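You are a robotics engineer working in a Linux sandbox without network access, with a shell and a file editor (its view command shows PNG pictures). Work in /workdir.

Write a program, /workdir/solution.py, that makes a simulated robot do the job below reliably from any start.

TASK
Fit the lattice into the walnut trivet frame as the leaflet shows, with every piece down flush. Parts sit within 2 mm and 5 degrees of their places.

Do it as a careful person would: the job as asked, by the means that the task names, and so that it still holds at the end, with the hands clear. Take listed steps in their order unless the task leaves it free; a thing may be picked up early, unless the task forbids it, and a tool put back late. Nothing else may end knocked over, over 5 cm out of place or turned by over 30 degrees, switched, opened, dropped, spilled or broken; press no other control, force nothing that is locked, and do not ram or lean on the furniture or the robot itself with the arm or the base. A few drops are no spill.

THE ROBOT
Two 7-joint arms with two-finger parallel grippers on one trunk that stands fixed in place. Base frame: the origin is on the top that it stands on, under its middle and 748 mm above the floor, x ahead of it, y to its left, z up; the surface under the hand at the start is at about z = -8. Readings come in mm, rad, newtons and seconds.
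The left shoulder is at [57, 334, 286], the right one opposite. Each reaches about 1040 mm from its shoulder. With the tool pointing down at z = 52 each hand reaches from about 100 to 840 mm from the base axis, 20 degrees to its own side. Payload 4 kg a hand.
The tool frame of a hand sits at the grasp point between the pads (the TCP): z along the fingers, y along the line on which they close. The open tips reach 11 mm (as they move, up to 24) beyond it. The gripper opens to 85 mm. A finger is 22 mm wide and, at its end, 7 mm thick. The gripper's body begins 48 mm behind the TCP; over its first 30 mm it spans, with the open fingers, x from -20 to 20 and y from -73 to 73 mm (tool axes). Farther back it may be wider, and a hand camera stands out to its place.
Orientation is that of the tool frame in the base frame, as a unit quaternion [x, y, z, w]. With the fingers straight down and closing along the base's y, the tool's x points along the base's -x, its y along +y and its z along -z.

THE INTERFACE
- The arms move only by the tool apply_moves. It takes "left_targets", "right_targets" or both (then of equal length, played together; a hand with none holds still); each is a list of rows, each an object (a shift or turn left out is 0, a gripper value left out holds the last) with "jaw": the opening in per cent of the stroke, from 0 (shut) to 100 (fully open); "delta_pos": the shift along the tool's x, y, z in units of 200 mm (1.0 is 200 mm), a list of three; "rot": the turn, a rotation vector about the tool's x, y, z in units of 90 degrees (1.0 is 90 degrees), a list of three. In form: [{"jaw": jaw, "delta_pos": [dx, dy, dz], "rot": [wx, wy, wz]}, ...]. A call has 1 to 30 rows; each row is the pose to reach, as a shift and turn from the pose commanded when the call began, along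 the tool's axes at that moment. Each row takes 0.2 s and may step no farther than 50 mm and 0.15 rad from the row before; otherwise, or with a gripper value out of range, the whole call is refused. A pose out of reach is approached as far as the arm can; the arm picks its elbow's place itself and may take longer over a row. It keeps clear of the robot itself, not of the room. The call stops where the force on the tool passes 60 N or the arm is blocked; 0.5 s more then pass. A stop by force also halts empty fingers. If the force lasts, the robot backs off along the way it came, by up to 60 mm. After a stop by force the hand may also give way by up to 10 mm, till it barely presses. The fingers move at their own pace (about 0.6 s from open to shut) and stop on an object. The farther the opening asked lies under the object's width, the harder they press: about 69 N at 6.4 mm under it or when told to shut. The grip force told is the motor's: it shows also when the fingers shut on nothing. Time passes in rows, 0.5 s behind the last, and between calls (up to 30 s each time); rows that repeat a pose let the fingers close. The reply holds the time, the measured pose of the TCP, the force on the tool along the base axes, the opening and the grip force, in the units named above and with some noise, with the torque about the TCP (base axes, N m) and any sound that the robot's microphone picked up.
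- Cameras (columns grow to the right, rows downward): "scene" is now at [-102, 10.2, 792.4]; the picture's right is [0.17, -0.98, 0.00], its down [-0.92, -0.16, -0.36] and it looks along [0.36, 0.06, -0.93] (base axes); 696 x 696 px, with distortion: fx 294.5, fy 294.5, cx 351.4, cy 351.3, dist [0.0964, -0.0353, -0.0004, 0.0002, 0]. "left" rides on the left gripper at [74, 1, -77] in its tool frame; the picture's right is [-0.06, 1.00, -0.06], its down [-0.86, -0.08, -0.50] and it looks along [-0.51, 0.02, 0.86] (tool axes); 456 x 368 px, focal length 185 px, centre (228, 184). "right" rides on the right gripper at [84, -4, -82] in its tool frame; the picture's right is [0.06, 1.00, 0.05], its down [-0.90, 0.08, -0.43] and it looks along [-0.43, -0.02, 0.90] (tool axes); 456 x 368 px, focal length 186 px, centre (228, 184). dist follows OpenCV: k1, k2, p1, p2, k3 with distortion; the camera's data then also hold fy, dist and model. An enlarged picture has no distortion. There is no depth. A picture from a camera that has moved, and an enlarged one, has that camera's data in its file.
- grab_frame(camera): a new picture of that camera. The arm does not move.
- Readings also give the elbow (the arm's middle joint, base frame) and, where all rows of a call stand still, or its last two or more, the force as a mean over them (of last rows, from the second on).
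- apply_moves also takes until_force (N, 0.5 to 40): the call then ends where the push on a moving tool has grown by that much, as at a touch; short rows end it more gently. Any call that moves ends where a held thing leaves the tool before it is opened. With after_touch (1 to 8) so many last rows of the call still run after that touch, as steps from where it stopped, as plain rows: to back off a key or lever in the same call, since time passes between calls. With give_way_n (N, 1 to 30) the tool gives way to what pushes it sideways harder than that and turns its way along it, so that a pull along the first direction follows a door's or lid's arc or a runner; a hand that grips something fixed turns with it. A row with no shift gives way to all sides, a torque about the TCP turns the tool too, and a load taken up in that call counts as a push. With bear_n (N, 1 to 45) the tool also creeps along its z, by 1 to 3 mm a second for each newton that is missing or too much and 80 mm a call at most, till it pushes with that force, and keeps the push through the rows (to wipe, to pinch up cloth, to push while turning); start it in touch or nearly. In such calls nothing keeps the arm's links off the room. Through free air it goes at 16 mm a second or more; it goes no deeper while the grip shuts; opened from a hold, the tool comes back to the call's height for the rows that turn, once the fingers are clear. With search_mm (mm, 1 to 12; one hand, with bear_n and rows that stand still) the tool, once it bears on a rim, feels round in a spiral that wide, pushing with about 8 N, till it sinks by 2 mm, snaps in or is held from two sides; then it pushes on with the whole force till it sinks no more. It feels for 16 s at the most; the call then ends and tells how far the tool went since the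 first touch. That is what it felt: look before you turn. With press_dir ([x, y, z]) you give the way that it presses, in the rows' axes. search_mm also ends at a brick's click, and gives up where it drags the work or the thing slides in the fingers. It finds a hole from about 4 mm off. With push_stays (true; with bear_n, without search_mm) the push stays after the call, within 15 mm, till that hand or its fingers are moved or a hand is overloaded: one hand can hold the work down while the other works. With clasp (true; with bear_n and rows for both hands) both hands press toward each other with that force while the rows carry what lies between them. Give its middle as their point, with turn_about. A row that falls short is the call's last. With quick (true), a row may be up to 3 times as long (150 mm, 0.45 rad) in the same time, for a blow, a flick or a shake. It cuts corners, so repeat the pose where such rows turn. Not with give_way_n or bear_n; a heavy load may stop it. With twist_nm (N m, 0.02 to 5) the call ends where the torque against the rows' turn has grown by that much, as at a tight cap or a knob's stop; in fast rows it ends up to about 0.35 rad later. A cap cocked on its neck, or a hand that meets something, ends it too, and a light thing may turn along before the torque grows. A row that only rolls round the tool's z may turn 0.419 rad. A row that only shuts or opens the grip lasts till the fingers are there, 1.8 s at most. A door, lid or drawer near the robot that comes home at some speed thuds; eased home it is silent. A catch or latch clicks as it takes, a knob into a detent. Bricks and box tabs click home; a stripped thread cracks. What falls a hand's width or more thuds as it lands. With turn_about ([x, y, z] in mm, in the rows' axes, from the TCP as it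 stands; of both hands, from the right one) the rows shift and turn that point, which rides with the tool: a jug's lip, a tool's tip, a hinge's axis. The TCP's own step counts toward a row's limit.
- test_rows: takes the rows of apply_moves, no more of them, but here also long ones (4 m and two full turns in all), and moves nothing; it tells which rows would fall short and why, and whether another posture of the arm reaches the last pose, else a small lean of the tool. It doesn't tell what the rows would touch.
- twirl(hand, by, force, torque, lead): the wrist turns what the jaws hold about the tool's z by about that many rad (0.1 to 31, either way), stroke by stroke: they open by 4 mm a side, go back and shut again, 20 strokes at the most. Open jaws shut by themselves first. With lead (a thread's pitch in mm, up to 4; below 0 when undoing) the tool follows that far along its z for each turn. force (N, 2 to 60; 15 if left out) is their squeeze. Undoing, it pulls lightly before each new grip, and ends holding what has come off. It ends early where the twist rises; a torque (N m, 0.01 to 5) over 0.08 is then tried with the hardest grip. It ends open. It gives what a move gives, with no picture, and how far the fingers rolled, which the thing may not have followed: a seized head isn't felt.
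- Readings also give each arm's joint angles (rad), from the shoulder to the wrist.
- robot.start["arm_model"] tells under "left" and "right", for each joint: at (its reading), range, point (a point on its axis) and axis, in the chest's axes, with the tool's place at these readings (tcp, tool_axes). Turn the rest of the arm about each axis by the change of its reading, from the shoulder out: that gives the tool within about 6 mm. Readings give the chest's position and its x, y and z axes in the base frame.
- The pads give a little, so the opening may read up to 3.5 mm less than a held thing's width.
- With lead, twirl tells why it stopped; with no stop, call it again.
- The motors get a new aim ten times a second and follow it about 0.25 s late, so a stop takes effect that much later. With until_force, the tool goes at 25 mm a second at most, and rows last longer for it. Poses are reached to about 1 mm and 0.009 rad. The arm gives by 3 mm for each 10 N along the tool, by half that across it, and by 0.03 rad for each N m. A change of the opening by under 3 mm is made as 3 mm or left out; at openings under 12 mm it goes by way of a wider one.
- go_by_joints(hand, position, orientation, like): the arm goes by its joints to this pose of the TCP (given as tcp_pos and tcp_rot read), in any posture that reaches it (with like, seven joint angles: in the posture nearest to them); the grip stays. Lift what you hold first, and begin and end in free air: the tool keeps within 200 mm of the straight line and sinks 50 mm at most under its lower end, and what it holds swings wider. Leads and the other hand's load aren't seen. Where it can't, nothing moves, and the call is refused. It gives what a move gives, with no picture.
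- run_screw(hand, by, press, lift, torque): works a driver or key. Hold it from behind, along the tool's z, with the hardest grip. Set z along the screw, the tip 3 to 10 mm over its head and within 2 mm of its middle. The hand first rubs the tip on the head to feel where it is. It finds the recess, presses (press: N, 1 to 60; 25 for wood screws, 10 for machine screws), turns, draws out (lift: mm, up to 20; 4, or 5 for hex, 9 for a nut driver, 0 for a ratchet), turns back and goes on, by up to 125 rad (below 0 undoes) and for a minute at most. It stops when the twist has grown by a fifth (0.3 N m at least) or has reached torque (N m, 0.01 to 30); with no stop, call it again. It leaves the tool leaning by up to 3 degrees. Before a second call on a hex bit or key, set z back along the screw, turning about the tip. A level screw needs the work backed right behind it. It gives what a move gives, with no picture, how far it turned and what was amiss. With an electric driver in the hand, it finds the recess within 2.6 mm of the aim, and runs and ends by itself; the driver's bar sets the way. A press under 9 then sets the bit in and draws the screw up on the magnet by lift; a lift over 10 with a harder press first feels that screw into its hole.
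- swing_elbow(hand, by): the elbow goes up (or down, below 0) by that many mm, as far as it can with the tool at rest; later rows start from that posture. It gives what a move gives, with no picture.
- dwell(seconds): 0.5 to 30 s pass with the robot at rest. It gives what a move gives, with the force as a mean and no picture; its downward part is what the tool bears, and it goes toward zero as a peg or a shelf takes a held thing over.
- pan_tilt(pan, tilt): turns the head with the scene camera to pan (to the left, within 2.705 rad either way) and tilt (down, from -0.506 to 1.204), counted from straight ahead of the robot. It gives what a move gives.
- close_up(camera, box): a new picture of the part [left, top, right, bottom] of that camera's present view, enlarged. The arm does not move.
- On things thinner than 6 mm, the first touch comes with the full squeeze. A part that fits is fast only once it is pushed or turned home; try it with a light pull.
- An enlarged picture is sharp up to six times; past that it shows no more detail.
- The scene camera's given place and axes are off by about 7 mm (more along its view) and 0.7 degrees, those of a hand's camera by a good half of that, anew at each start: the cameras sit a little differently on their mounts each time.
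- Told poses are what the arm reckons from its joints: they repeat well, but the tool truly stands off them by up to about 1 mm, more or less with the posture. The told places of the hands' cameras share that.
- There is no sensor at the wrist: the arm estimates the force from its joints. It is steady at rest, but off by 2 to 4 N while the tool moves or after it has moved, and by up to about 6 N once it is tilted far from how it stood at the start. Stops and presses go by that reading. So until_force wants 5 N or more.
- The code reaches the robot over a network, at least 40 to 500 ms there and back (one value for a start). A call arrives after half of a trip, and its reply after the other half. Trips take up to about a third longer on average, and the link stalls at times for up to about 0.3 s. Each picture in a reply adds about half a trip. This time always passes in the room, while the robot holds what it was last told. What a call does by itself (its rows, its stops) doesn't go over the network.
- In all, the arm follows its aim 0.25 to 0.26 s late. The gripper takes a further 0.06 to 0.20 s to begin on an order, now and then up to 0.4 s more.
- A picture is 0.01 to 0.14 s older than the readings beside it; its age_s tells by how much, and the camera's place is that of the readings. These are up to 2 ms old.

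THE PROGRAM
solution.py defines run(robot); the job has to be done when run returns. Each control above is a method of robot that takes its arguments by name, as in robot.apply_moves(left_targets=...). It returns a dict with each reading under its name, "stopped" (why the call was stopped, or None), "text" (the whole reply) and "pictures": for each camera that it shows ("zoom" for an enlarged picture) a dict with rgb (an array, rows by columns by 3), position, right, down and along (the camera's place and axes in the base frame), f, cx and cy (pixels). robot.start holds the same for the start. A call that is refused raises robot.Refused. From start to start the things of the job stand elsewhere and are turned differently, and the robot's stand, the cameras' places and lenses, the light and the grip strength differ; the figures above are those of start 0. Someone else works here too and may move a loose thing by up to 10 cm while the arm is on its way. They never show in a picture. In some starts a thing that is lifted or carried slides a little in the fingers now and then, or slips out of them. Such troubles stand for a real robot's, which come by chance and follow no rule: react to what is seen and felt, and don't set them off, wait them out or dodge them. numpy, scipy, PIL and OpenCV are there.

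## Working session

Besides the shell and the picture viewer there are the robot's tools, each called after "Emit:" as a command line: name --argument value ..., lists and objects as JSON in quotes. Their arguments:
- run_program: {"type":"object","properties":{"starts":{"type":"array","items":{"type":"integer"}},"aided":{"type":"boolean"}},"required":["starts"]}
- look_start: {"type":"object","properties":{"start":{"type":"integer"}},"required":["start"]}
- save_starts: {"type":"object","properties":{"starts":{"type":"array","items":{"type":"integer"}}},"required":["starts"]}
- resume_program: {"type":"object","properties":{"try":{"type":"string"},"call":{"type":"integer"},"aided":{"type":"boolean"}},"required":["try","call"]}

Start 0 reads:
clock: 0.0
left_tcp_pos: [409.5, 209.3, 349.8]
left_tcp_rot: [-0.001, 1.0, 0.0, 0.0]
left_ft_force: [0.0, 0.0, 0.0]
left_wrist_torque: [0.0, 0.0, 0.0]
left_gripper_width: 85.3
left_gripper_force: 0.0
left_joint angles: [-0.613, 0.424, -1.391, 1.543, 0.419, 1.522, 2.358]
left_elbow: [191.2, 435.0, 672.0]
right_tcp_pos: [416.4, -194.4, 345.5]
right_tcp_rot: [0.0, 1.0, 0.0, 0.0]
right_ft_force: [0.0, 0.0, 0.0]
right_wrist_torque: [0.0, 0.0, 0.0]
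right_gripper_width: 85.3
right_gripper_force: 0.1
right_joint angles: [-0.45, 0.339, -1.122, 1.524, 0.305, 1.47, 2.461]
right_elbow: [177.0, -397.3, 685.2]
chest position: [-0.1, -0.1, 285.8]
chest axes: [[1.0, 0.0, 0.0], [0.0, 1.0, 0.0], [0.0, 0.0, 1.0]]
head pan, tilt: [0.175, 1.201]
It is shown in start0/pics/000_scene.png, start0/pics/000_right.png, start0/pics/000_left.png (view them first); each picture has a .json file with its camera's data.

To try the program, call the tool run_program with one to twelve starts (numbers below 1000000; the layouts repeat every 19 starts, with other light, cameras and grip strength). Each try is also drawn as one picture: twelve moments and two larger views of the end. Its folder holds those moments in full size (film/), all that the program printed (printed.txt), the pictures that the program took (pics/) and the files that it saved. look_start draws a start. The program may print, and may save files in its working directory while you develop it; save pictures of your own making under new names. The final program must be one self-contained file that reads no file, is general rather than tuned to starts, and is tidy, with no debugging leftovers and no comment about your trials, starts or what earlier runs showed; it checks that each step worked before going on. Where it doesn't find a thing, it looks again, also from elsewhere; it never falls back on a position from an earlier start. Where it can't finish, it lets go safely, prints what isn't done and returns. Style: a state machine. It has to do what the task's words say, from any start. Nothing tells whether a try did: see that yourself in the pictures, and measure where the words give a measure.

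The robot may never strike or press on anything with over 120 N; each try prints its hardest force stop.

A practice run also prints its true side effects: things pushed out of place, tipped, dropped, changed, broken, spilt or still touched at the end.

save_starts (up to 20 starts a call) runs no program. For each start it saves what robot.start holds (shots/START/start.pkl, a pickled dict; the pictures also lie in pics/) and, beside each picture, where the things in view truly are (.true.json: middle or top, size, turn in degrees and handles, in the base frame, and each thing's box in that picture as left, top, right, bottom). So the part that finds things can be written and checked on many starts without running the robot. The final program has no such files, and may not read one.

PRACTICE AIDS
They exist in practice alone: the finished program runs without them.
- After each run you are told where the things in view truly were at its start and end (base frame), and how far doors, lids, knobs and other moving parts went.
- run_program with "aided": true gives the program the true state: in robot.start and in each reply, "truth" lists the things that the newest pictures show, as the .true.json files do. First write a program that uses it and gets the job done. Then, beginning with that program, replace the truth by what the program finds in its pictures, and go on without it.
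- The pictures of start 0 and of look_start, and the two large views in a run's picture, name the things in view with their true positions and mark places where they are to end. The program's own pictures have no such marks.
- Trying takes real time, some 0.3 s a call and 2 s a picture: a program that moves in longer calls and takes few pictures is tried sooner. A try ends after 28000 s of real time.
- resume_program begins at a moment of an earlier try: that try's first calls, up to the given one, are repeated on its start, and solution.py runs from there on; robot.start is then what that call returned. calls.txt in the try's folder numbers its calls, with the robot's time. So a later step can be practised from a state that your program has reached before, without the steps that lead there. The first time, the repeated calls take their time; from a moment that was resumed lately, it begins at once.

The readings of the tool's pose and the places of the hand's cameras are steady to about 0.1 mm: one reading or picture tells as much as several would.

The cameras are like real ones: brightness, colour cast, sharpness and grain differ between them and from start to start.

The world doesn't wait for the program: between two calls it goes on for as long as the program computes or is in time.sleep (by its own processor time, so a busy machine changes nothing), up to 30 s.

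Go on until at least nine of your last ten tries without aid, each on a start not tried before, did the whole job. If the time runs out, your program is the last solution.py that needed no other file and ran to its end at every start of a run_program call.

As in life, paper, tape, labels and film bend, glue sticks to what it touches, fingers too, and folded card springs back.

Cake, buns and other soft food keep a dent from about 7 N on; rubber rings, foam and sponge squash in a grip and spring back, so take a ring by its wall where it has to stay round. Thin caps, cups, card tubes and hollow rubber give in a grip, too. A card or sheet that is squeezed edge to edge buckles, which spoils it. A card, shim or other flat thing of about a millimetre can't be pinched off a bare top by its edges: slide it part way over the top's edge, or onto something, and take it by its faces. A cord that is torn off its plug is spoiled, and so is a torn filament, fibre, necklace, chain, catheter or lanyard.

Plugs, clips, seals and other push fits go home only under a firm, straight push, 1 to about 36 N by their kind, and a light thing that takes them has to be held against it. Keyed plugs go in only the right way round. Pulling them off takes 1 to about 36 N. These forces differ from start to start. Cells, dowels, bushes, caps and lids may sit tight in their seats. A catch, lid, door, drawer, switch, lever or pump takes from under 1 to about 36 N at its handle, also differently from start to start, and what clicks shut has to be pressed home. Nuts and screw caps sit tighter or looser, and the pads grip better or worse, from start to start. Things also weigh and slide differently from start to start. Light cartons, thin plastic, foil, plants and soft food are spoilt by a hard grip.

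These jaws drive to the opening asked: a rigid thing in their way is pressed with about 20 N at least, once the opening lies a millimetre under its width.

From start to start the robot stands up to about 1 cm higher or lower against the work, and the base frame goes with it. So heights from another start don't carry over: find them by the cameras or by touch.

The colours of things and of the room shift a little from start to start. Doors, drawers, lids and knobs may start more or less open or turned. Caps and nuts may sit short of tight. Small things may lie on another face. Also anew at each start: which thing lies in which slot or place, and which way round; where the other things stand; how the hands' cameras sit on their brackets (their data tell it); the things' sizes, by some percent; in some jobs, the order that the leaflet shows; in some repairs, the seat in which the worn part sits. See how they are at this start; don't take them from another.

```bash
cd /workdir && ls -laR . | head -50 && cat start0/pics/*.json; nproc; free -g; python3 -c "import cv2, scipy, numpy; print(cv2.__version__, scipy.__version__, numpy.__version__)"
```

```text
.:
total 16
drwxr-xr-x  4 agent agent 4096 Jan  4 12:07 .
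drwxr-xr-x 22 root  root  4096 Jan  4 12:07 ..
drwxr-xr-x  2 agent agent 4096 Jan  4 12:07 pics
drwxr-xr-x  3 agent agent 4096 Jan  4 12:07 start0

./pics:
total 8
drwxr-xr-x 2 agent agent 4096 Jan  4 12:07 .
drwxr-xr-x 4 agent agent 4096 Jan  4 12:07 ..

./start0:
total 12
drwxr-xr-x 3 agent agent 4096 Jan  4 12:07 .
drwxr-xr-x 4 agent agent 4096 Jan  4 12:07 ..
drwxr-xr-x 2 agent agent 4096 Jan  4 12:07 pics

./start0/pics:
total 1160
drwxr-xr-x 2 agent agent   4096 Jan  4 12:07 .
drwxr-xr-x 3 agent agent   4096 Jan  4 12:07 ..
-rw-r--r-- 1 agent agent    195 Jan  1  1970 000_left.json
-rw-r--r-- 1 agent agent 235747 Jan  1  1970 000_left.png
-rw-r--r-- 1 agent agent    197 Jan  1  1970 000_right.json
-rw-r--r-- 1 agent agent 238686 Jan  1  1970 000_right.png
-rw-r--r-- 1 agent agent    272 Jan  1  1970 000_scene.json
-rw-r--r-- 1 agent agent 685033 Jan  1  1970 000_scene.png
{"position": [335.7, 209.6, 427.4], "right": [0.0574, 0.9965, 0.0613], "down": [0.8603, -0.0806, 0.5035], "along": [0.5066, 0.0238, -0.8619], "f": 185.4, "cx": 228.0, "cy": 184.0, "age_s": 0.022}{"position": [333.0, -197.4, 427.1], "right": [-0.0615, 0.9967, -0.052], "down": [0.8993, 0.0779, 0.4302], "along": [0.4329, -0.0203, -0.9012], "f": 185.9, "cx": 228.0, "cy": 184.0, "age_s": 0.043}{"position": [-102.0, 10.2, 792.4], "right": [0.1739, -0.9848, 0.0], "down": [-0.9178, -0.1621, -0.3624], "along": [0.3568, 0.063, -0.932], "f": 294.5, "cx": 351.4, "cy": 351.3, "fy": 294.5, "dist": [0.0964, -0.0353, -0.0004, 0.0002, 0], "model": "radial", "age_s": 0.035}2
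               total        used        free      shared  buff/cache   available
Mem:               3           0           3           0           0           3
Swap:              0           0           0
4.12.0 1.16.1 2.3.5
```

View /workdir/start0/pics/000_scene.png

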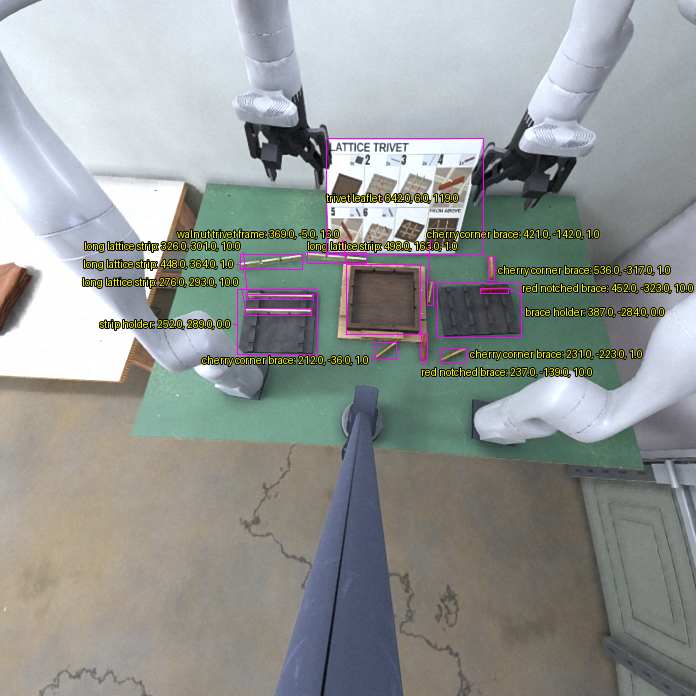

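View /workdir/start0/pics/000_right.png

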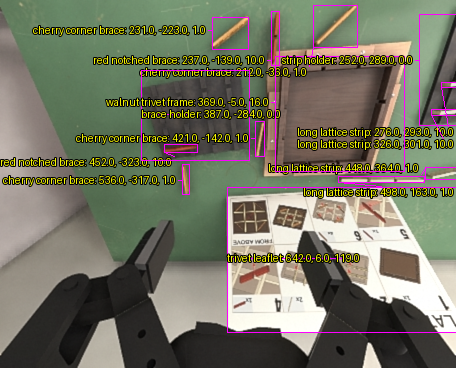

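View /workdir/start0/pics/000_left.png

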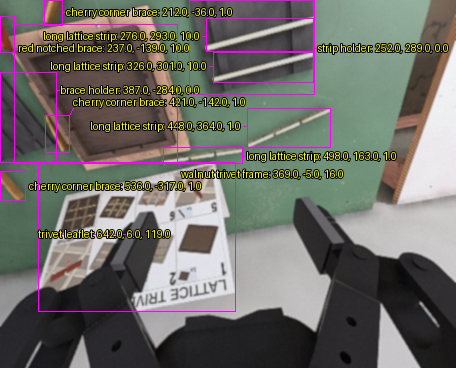

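Emit:
save_starts --starts '[0,1,2,3,4,5,6,7,8]'

```text
shots/0: start.pkl, pics/000_scene.true.json, pics/000_right.true.json, pics/000_left.true.json
shots/1: start.pkl, pics/000_scene.true.json, pics/000_right.true.json, pics/000_left.true.json
shots/2: start.pkl, pics/000_scene.true.json, pics/000_right.true.json, pics/000_left.true.json
shots/3: start.pkl, pics/000_scene.true.json, pics/000_right.true.json, pics/000_left.true.json
shots/4: start.pkl, pics/000_scene.true.json, pics/000_right.true.json, pics/000_left.true.json
shots/5: start.pkl, pics/000_scene.true.json, pics/000_right.true.json, pics/000_left.true.json
shots/6: start.pkl, pics/000_scene.true.json, pics/000_right.true.json, pics/000_left.true.json
shots/7: start.pkl, pics/000_scene.true.json, pics/000_right.true.json, pics/000_left.true.json
shots/8: start.pkl, pics/000_scene.true.json, pics/000_right.true.json, pics/000_left.true.json
```

```bash
cd /workdir && cat > solution.py <<'EOF'
import pickle, numpy as np
from PIL import Image
def run(robot):
    s = robot.start
    print(s.keys())
    print(s["text"])
    print(s.get("truth"))
    for i,b in enumerate([[320,130,490,260],[325,135,410,205],[400,135,485,205],[325,195,410,260],[400,195,485,260],[330,250,440,360],[225,245,335,360],[420,245,535,370]]):
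        r = robot.close_up(camera="scene", box=b)
        print(r["text"])
        print({k:(v.shape if k=='rgb' else v) for k,v in r["pictures"]["zoom"].items()})
EOF
```

```text
(no output)
```

Emit:
run_program --starts '[0]' --aided true

```text
start 0: the program ran to its end; ended at 2 s after 8 calls; force stops 0; side effects: none; picture: runs/002_start0/film.png
truly, at the start (base frame, mm): long lattice strip middle [498.0, 163.0, 1.0], turned 94.0 degrees; long lattice strip middle [448.0, 364.0, 1.0], turned 110.0 degrees; long lattice strip middle [276.0, 293.0, 10.0], turned 99.0 degrees; long lattice strip middle [326.0, 301.0, 10.0], turned 99.0 degrees; cherry corner brace middle [212.0, -36.0, 1.0], turned 137.0 degrees; cherry corner brace middle [421.0, -142.0, 1.0], turned -3.0 degrees; cherry corner brace middle [231.0, -223.0, 1.0], turned -54.0 degrees; cherry corner brace middle [536.0, -317.0, 1.0], turned -175.0 degrees; red notched brace middle [237.0, -139.0, 10.0], turned -178.0 degrees; red notched brace middle [452.0, -323.0, 10.0], turned 102.0 degrees; brace holder middle [387.0, -284.0, 0.0], turned -78.0 degrees; walnut trivet frame middle [369.0, -5.0, 16.0], turned -83.0 degrees; strip holder middle [252.0, 289.0, 0.0], turned -81.0 degrees; trivet leaflet middle [642.0, 6.0, 119.0], turned -81.0 degrees
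truly, at the end (base frame, mm): long lattice strip middle [498.0, 163.0, 1.0], turned 94.0 degrees; long lattice strip middle [448.0, 364.0, 1.0], turned 110.0 degrees; long lattice strip middle [276.0, 293.0, 10.0], turned 99.0 degrees; long lattice strip middle [326.0, 301.0, 10.0], turned 99.0 degrees; cherry corner brace middle [212.0, -36.0, 1.0], turned 137.0 degrees; cherry corner brace middle [421.0, -142.0, 1.0], turned -3.0 degrees; cherry corner brace middle [231.0, -223.0, 1.0], turned -54.0 degrees; cherry corner brace middle [536.0, -317.0, 1.0], turned -175.0 degrees; red notched brace middle [237.0, -139.0, 10.0], turned -178.0 degrees; red notched brace middle [452.0, -323.0, 10.0], turned 102.0 degrees; brace holder middle [387.0, -284.0, 0.0], turned -78.0 degrees; walnut trivet frame middle [369.0, -5.0, 16.0], turned -83.0 degrees; strip holder middle [252.0, 289.0, 0.0], turned -81.0 degrees; trivet leaflet middle [642.0, 6.0, 119.0], turned -81.0 degrees
 184.0, 254.0], 'yaw': -81.0, 'tilt': 0, 'foot_top_z': [-8.0, 245.0]}]
4.19 times; it has an f, cx and cy of its own
{'position': array([-102. ,   10.2,  792.4]), 'right': array([ 0.1739, -0.9848,  0.    ]), 'down': array([-0.9178, -0.1621, -0.3624]), 'along': array([ 0.3568,  0.063 , -0.932 ]), 'f': 1234.2, 'cx': 130.1, 'cy': 979.2, 'age_s': 0.032, 'rgb': (696, 696, 3)}
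8.38 times; it has an f, cx and cy of its own
{'position': array([-102. ,   10.2,  792.4]), 'right': array([ 0.1739, -0.9848,  0.    ]), 'down': array([-0.9178, -0.1621, -0.3624]), 'along': array([ 0.3568,  0.063 , -0.932 ]), 'f': 2467.1, 'cx': 216.8, 'cy': 1817.0, 'age_s': 0.02, 'rgb': (696, 696, 3)}
8.45 times; it has an f, cx and cy of its own
{'position': array([-102. ,   10.2,  792.4]), 'right': array([ 0.1739, -0.9848,  0.    ]), 'down': array([-0.9178, -0.1621, -0.3624]), 'along': array([ 0.3568,  0.063 , -0.932 ]), 'f': 2487.5, 'cx': -394.3, 'cy': 1821.6, 'age_s': 0.031, 'rgb': (696, 696, 3)}
8.28 times; it has an f, cx and cy of its own
{'position': array([-102. ,   10.2,  792.4]), 'right': array([ 0.1739, -0.9848,  0.    ]), 'down': array([-0.9178, -0.1621, -0.3624]), 'along': array([ 0.3568,  0.063 , -0.932 ]), 'f': 2439.8, 'cx': 216.4, 'cy': 1353.3, 'age_s': 0.018, 'rgb': (696, 696, 3)}
8.39 times; it has an f, cx and cy of its own
{'position': array([-102. ,   10.2,  792.4]), 'right': array([ 0.1739, -0.9848,  0.    ]), 'down': array([-0.9178, -0.1621, -0.3624]), 'along': array([ 0.3568,  0.063 , -0.932 ]), 'f': 2472.2, 'cx': -397.6, 'cy': 1360.9, 'age_s': 0.029, 'rgb': (696, 696, 3)}
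6.37 times; it has an f, cx and cy of its own
{'position': array([-102. ,   10.2,  792.4]), 'right': array([ 0.1739, -0.9848,  0.    ]), 'down': array([-0.9178, -0.1621, -0.3624]), 'along': array([ 0.3568,  0.063 , -0.932 ]), 'f': 1876.7, 'cx': 136.1, 'cy': 639.4, 'age_s': 0.05, 'rgb': (696, 696, 3)}
6.13 times; it has an f, cx and cy of its own
{'position': array([-102. ,   10.2,  792.4]), 'right': array([ 0.1739, -0.9848,  0.    ]), 'down': array([-0.9178, -0.1621, -0.3624]), 'along': array([ 0.3568,  0.063 , -0.932 ]), 'f': 1803.9, 'cx': 778.5, 'cy': 642.9, 'age_s': 0.028, 'rgb': (696, 696, 3)}
5.65 times; it has an f, cx and cy of its own
{'position': array([-102. ,   10.2,  792.4]), 'right': array([ 0.1739, -0.9848,  0.    ]), 'down': array([-0.9178, -0.1621, -0.3624]), 'along': array([ 0.3568,  0.063 , -0.932 ]), 'f': 1664.6, 'cx': -345.9, 'cy': 590.9, 'age_s': 0.019, 'rgb': (696, 696, 3)}
```

```bash
cd /workdir && ls -R runs/002_start0; cat runs/002_start0/printed.txt | head -30; cat shots/0/pics/000_scene.true.json
```

```text
runs/002_start0:
calls.txt
film
film.png
pics
printed.txt
solution.py

runs/002_start0/film:
00_0s.png
01_0s.png
02_0s.png
03_0s.png
04_0s.png
05_0s.png
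06_2s.png
07_2s.png
08_2s.png
09_2s.png
10_2s.png
11_2s.png

runs/002_start0/pics:
000_left.json
000_left.png
000_right.json
000_right.png
000_scene.json
000_scene.png
001_zoom.json
001_zoom.png
002_zoom.json
002_zoom.png
003_zoom.json
003_zoom.png
004_zoom.json
004_zoom.png
005_zoom.json
005_zoom.png
006_zoom.json
006_zoom.png
007_zoom.json
007_zoom.png
008_zoom.json
008_zoom.png
dict_keys(['stopped', 'text', 'clock', 'left_tcp_pos', 'left_tcp_rot', 'left_ft_force', 'left_wrist_torque', 'left_gripper_width', 'left_gripper_force', 'left_joint angles', 'left_elbow', 'right_tcp_pos', 'right_tcp_rot', 'right_ft_force', 'right_wrist_torque', 'right_gripper_width', 'right_gripper_force', 'right_joint angles', 'right_elbow', 'chest position', 'chest axes', 'head pan, tilt', 'truth', 'pictures', 'arm_model'])
clock: 0.0
left_tcp_pos: [409.5, 209.3, 349.8]
left_tcp_rot: [-0.001, 1.0, 0.0, 0.0]
left_ft_force: [0.0, 0.0, 0.0]
left_wrist_torque: [0.0, 0.0, 0.0]
left_gripper_width: 85.3
left_gripper_force: 0.0
left_joint angles: [-0.613, 0.424, -1.391, 1.543, 0.419, 1.522, 2.358]
left_elbow: [191.2, 435.0, 672.0]
right_tcp_pos: [416.4, -194.4, 345.5]
right_tcp_rot: [0.0, 1.0, 0.0, 0.0]
right_ft_force: [0.0, 0.0, 0.0]
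right_wrist_torque: [0.0, 0.0, 0.0]
right_gripper_width: 85.3
right_gripper_force: 0.1
right_joint angles: [-0.45, 0.339, -1.122, 1.524, 0.305, 1.47, 2.461]
right_elbow: [177.0, -397.3, 685.2]
chest position: [-0.1, -0.1, 285.8]
chest axes: [[1.0, 0.0, 0.0], [0.0, 1.0, 0.0], [0.0, 0.0, 1.0]]
head pan, tilt: [0.175, 1.201]
[{'name': 'long lattice strip', 'centre': [498.0, 163.0, 1.0], 'size': [191.0, 6.0, 19.0], 'yaw': 94.0, 'tilt': 0, 'foot_top_z': [-8.0, 11.0]}, {'name': 'long lattice strip', 'centre': [448.0, 364.0, 1.0], 'size': [191.0, 6.0, 19.0], 'yaw': 110.0, 'tilt': 0, 'foot_top_z': [-8.0, 11.0]}, {'name': 'long lattice strip', 'centre': [276.0, 293.0, 10.0], 'size': [191.0, 6.0, 19.0], 'yaw': 99.0, 'tilt': 180, 'foot_top_z': [1.0, 20.0]}, {'name': 'long lattice strip', 'centre': [326.0, 301.0, 10.0], 'size': [191.0, 6.0, 19.0], 'yaw': 99.0, 'tilt': 180, 'foot_top_z': [1.0, 20.0]}, {'name': 'cherry corner brace', 'centre': [212.0, -36.0, 1.0], 'size': [78.0, 6.0, 19.0], 'yaw': 137.0, 'tilt': 0, 'foot_top_z': [-8.0, 11.0]}, {'name': 'cherry corner brace', 'centre': [421.0, -142.0, 1.0], 'size': [78.0, 6.0, 19.0], 'yaw': -3.0, 'tilt': 0, 'foot_top_z': [-8.0, 11.0]}, {'name': 'cherry corner brace', 'centre': [231.0, -223.0, 1.0], 'size': [78.0, 6.0, 19.0], 'yaw': -54.0, 'tilt': 0, 'foot_top_z': [-8.0, 11.0]}, {'name': 'cherry corner brace', 'centre': [536.0, -317.0, 1.0], 'size': [78.0, 6.0, 19.0], 'yaw': -175.0, 'tilt': 0, 'foot_top_z': [-8.0, 11.0]}, {'name': 'red notched brace', 'centre': [237.0, -139.0, 10.0], 'size': [78.0, 6.0, 19.0], 'yaw': -178.0, 'tilt': 13, 'foot_top_z': [-9.0, 28.0]}, {'name': 'red notched brace', 'centre': [452.0, -323.0, 10.0], 'size': [78.0, 6.0, 19.0], 'yaw': 102.0, 'tilt': 180, 'foot_top_z': [1.0, 20.0]}, {'name': 'brace holder', 'centre':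 [387.0, -284.0, 0.0], 'size': [211.0, 161.0, 16.0], 'yaw': -78.0, 'tilt': 0, 'foot_top_z': [-8.0, 8.0]}, {'name': 'walnut trivet frame', 'centre': [369.0, -5.0, 16.0], 'size': [209.0, 209.0, 24.0], 'yaw': -83.0, 'tilt': 0, 'foot_top_z': [4.0, 28.0]}, {'name': 'strip holder', 'centre': [252.0, 289.0, 0.0], 'size': [211.0, 201.0, 16.0], 'yaw': -81.0, 'tilt': 0, 'foot_top_z': [-8.0, 8.0]}, {'name': 'trivet leaflet', 'centre': [642.0, 6.0, 119.0], 'size': [402.0, 184.0, 254.0], 'yaw': -81.0, 'tilt': 0, 'foot_top_z': [-8.0, 245.0]}]
4.19 times; it has an f, cx and cy of its own
{'position': array([-102. ,   10.2,  792.4]), 'right': array([ 0.1739, -0.9848,  0.    ]), 'down': array([-0.9178, -0.1621, -0.3624]), 'along': array([ 0.3568,  0.063 , -0.932 ]), 'f': 1234.2, 'cx': 130.1, 'cy': 979.2, 'age_s': 0.032, 'rgb': (696, 696, 3)}
8.38 times; it has an f, cx and cy of its own
{'position': array([-102. ,   10.2,  792.4]), 'right': array([ 0.1739, -0.9848,  0.    ]), 'down': array([-0.9178, -0.1621, -0.3624]), 'along': array([ 0.3568,  0.063 , -0.932 ]), 'f': 2467.1, 'cx': 216.8, 'cy': 1817.0, 'age_s': 0.02, 'rgb': (696, 696, 3)}
8.45 times; it has an f, cx and cy of its own
{'position': array([-102. ,   10.2,  792.4]), 'right': array([ 0.1739, -0.9848,  0.    ]), 'down': array([-0.9178, -0.1621, -0.3624]), 'along': array([ 0.3568,  0.063 , -0.932 ]), 'f': 2487.5, 'cx': -394.3, 'cy': 1821.6, 'age_s': 0.031, 'rgb': (696, 696, 3)}
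8.28 times; it has an f, cx and cy of its own
{'position': array([-102. ,   10.2,  792.4]), 'right': array([ 0.1739, -0.9848,  0.    ]), 'down': array([-0.9178, -0.1621, -0.3624]), 'along': array([ 0.3568,  0.063 , -0.932 ]), 'f': 2439.8, 'cx': 216.4, 'cy': 1353.3, 'age_s': 0.018, 'rgb': (696, 696, 3)}
{"time_s": 0.0, "things": [{"name": "long lattice strip", "centre": [498.0, 163.0, 1.0], "size": [191.0, 6.0, 19.0], "yaw": 94.0, "tilt": 0, "foot_top_z": [-8.0, 11.0], "box": [307, 252, 366, 263]}, {"name": "long lattice strip", "centre": [448.0, 364.0, 1.0], "size": [191.0, 6.0, 19.0], "yaw": 110.0, "tilt": 0, "foot_top_z": [-8.0, 11.0], "box": [240, 254, 302, 269]}, {"name": "long lattice strip", "centre": [276.0, 293.0, 10.0], "size": [191.0, 6.0, 19.0], "yaw": 99.0, "tilt": 180, "foot_top_z": [1.0, 20.0], "box": [245, 308, 311, 315]}, {"name": "long lattice strip", "centre": [326.0, 301.0, 10.0], "size": [191.0, 6.0, 19.0], "yaw": 99.0, "tilt": 180, "foot_top_z": [1.0, 20.0], "box": [247, 294, 313, 299]}, {"name": "cherry corner brace", "centre": [212.0, -36.0, 1.0], "size": [78.0, 6.0, 19.0], "yaw": 137.0, "tilt": 0, "foot_top_z": [-8.0, 11.0], "box": [375, 342, 396, 359]}, {"name": "cherry corner brace", "centre": [421.0, -142.0, 1.0], "size": [78.0, 6.0, 19.0], "yaw": -3.0, "tilt": 0, "foot_top_z": [-8.0, 11.0], "box": [427, 281, 433, 305]}, {"name": "cherry corner brace", "centre": [231.0, -223.0, 1.0], "size": [78.0, 6.0, 19.0], "yaw": -54.0, "tilt": 0, "foot_top_z": [-8.0, 11.0], "box": [440, 348, 466, 362]}, {"name": "cherry corner brace", "centre": [536.0, -317.0, 1.0], "size": [78.0, 6.0, 19.0], "yaw": -175.0, "tilt": 0, "foot_top_z": [-8.0, 11.0], "box": [488, 256, 494, 280]}, {"name": "red notched brace", "centre": [237.0, -139.0, 10.0], "size": [78.0, 6.0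, 19.0], "yaw": -178.0, "tilt": 13, "foot_top_z": [-9.0, 28.0], "box": [421, 333, 427, 361]}, {"name": "red notched brace", "centre": [452.0, -323.0, 10.0], "size": [78.0, 6.0, 19.0], "yaw": 102.0, "tilt": 180, "foot_top_z": [1.0, 20.0], "box": [480, 288, 508, 293]}, {"name": "brace holder", "centre": [387.0, -284.0, 0.0], "size": [211.0, 161.0, 16.0], "yaw": -78.0, "tilt": 0, "foot_top_z": [-8.0, 8.0], "box": [437, 283, 521, 337]}, {"name": "walnut trivet frame", "centre": [369.0, -5.0, 16.0], "size": [209.0, 209.0, 24.0], "yaw": -83.0, "tilt": 0, "foot_top_z": [4.0, 28.0], "box": [346, 264, 420, 334]}, {"name": "strip holder", "centre": [252.0, 289.0, 0.0], "size": [211.0, 201.0, 16.0], "yaw": -81.0, "tilt": 0, "foot_top_z": [-8.0, 8.0], "box": [237, 289, 317, 354]}, {"name": "trivet leaflet", "centre": [642.0, 6.0, 119.0], "size": [402.0, 184.0, 254.0], "yaw": -81.0, "tilt": 0, "foot_top_z": [-8.0, 245.0], "box": [326, 138, 483, 254]}]}
```

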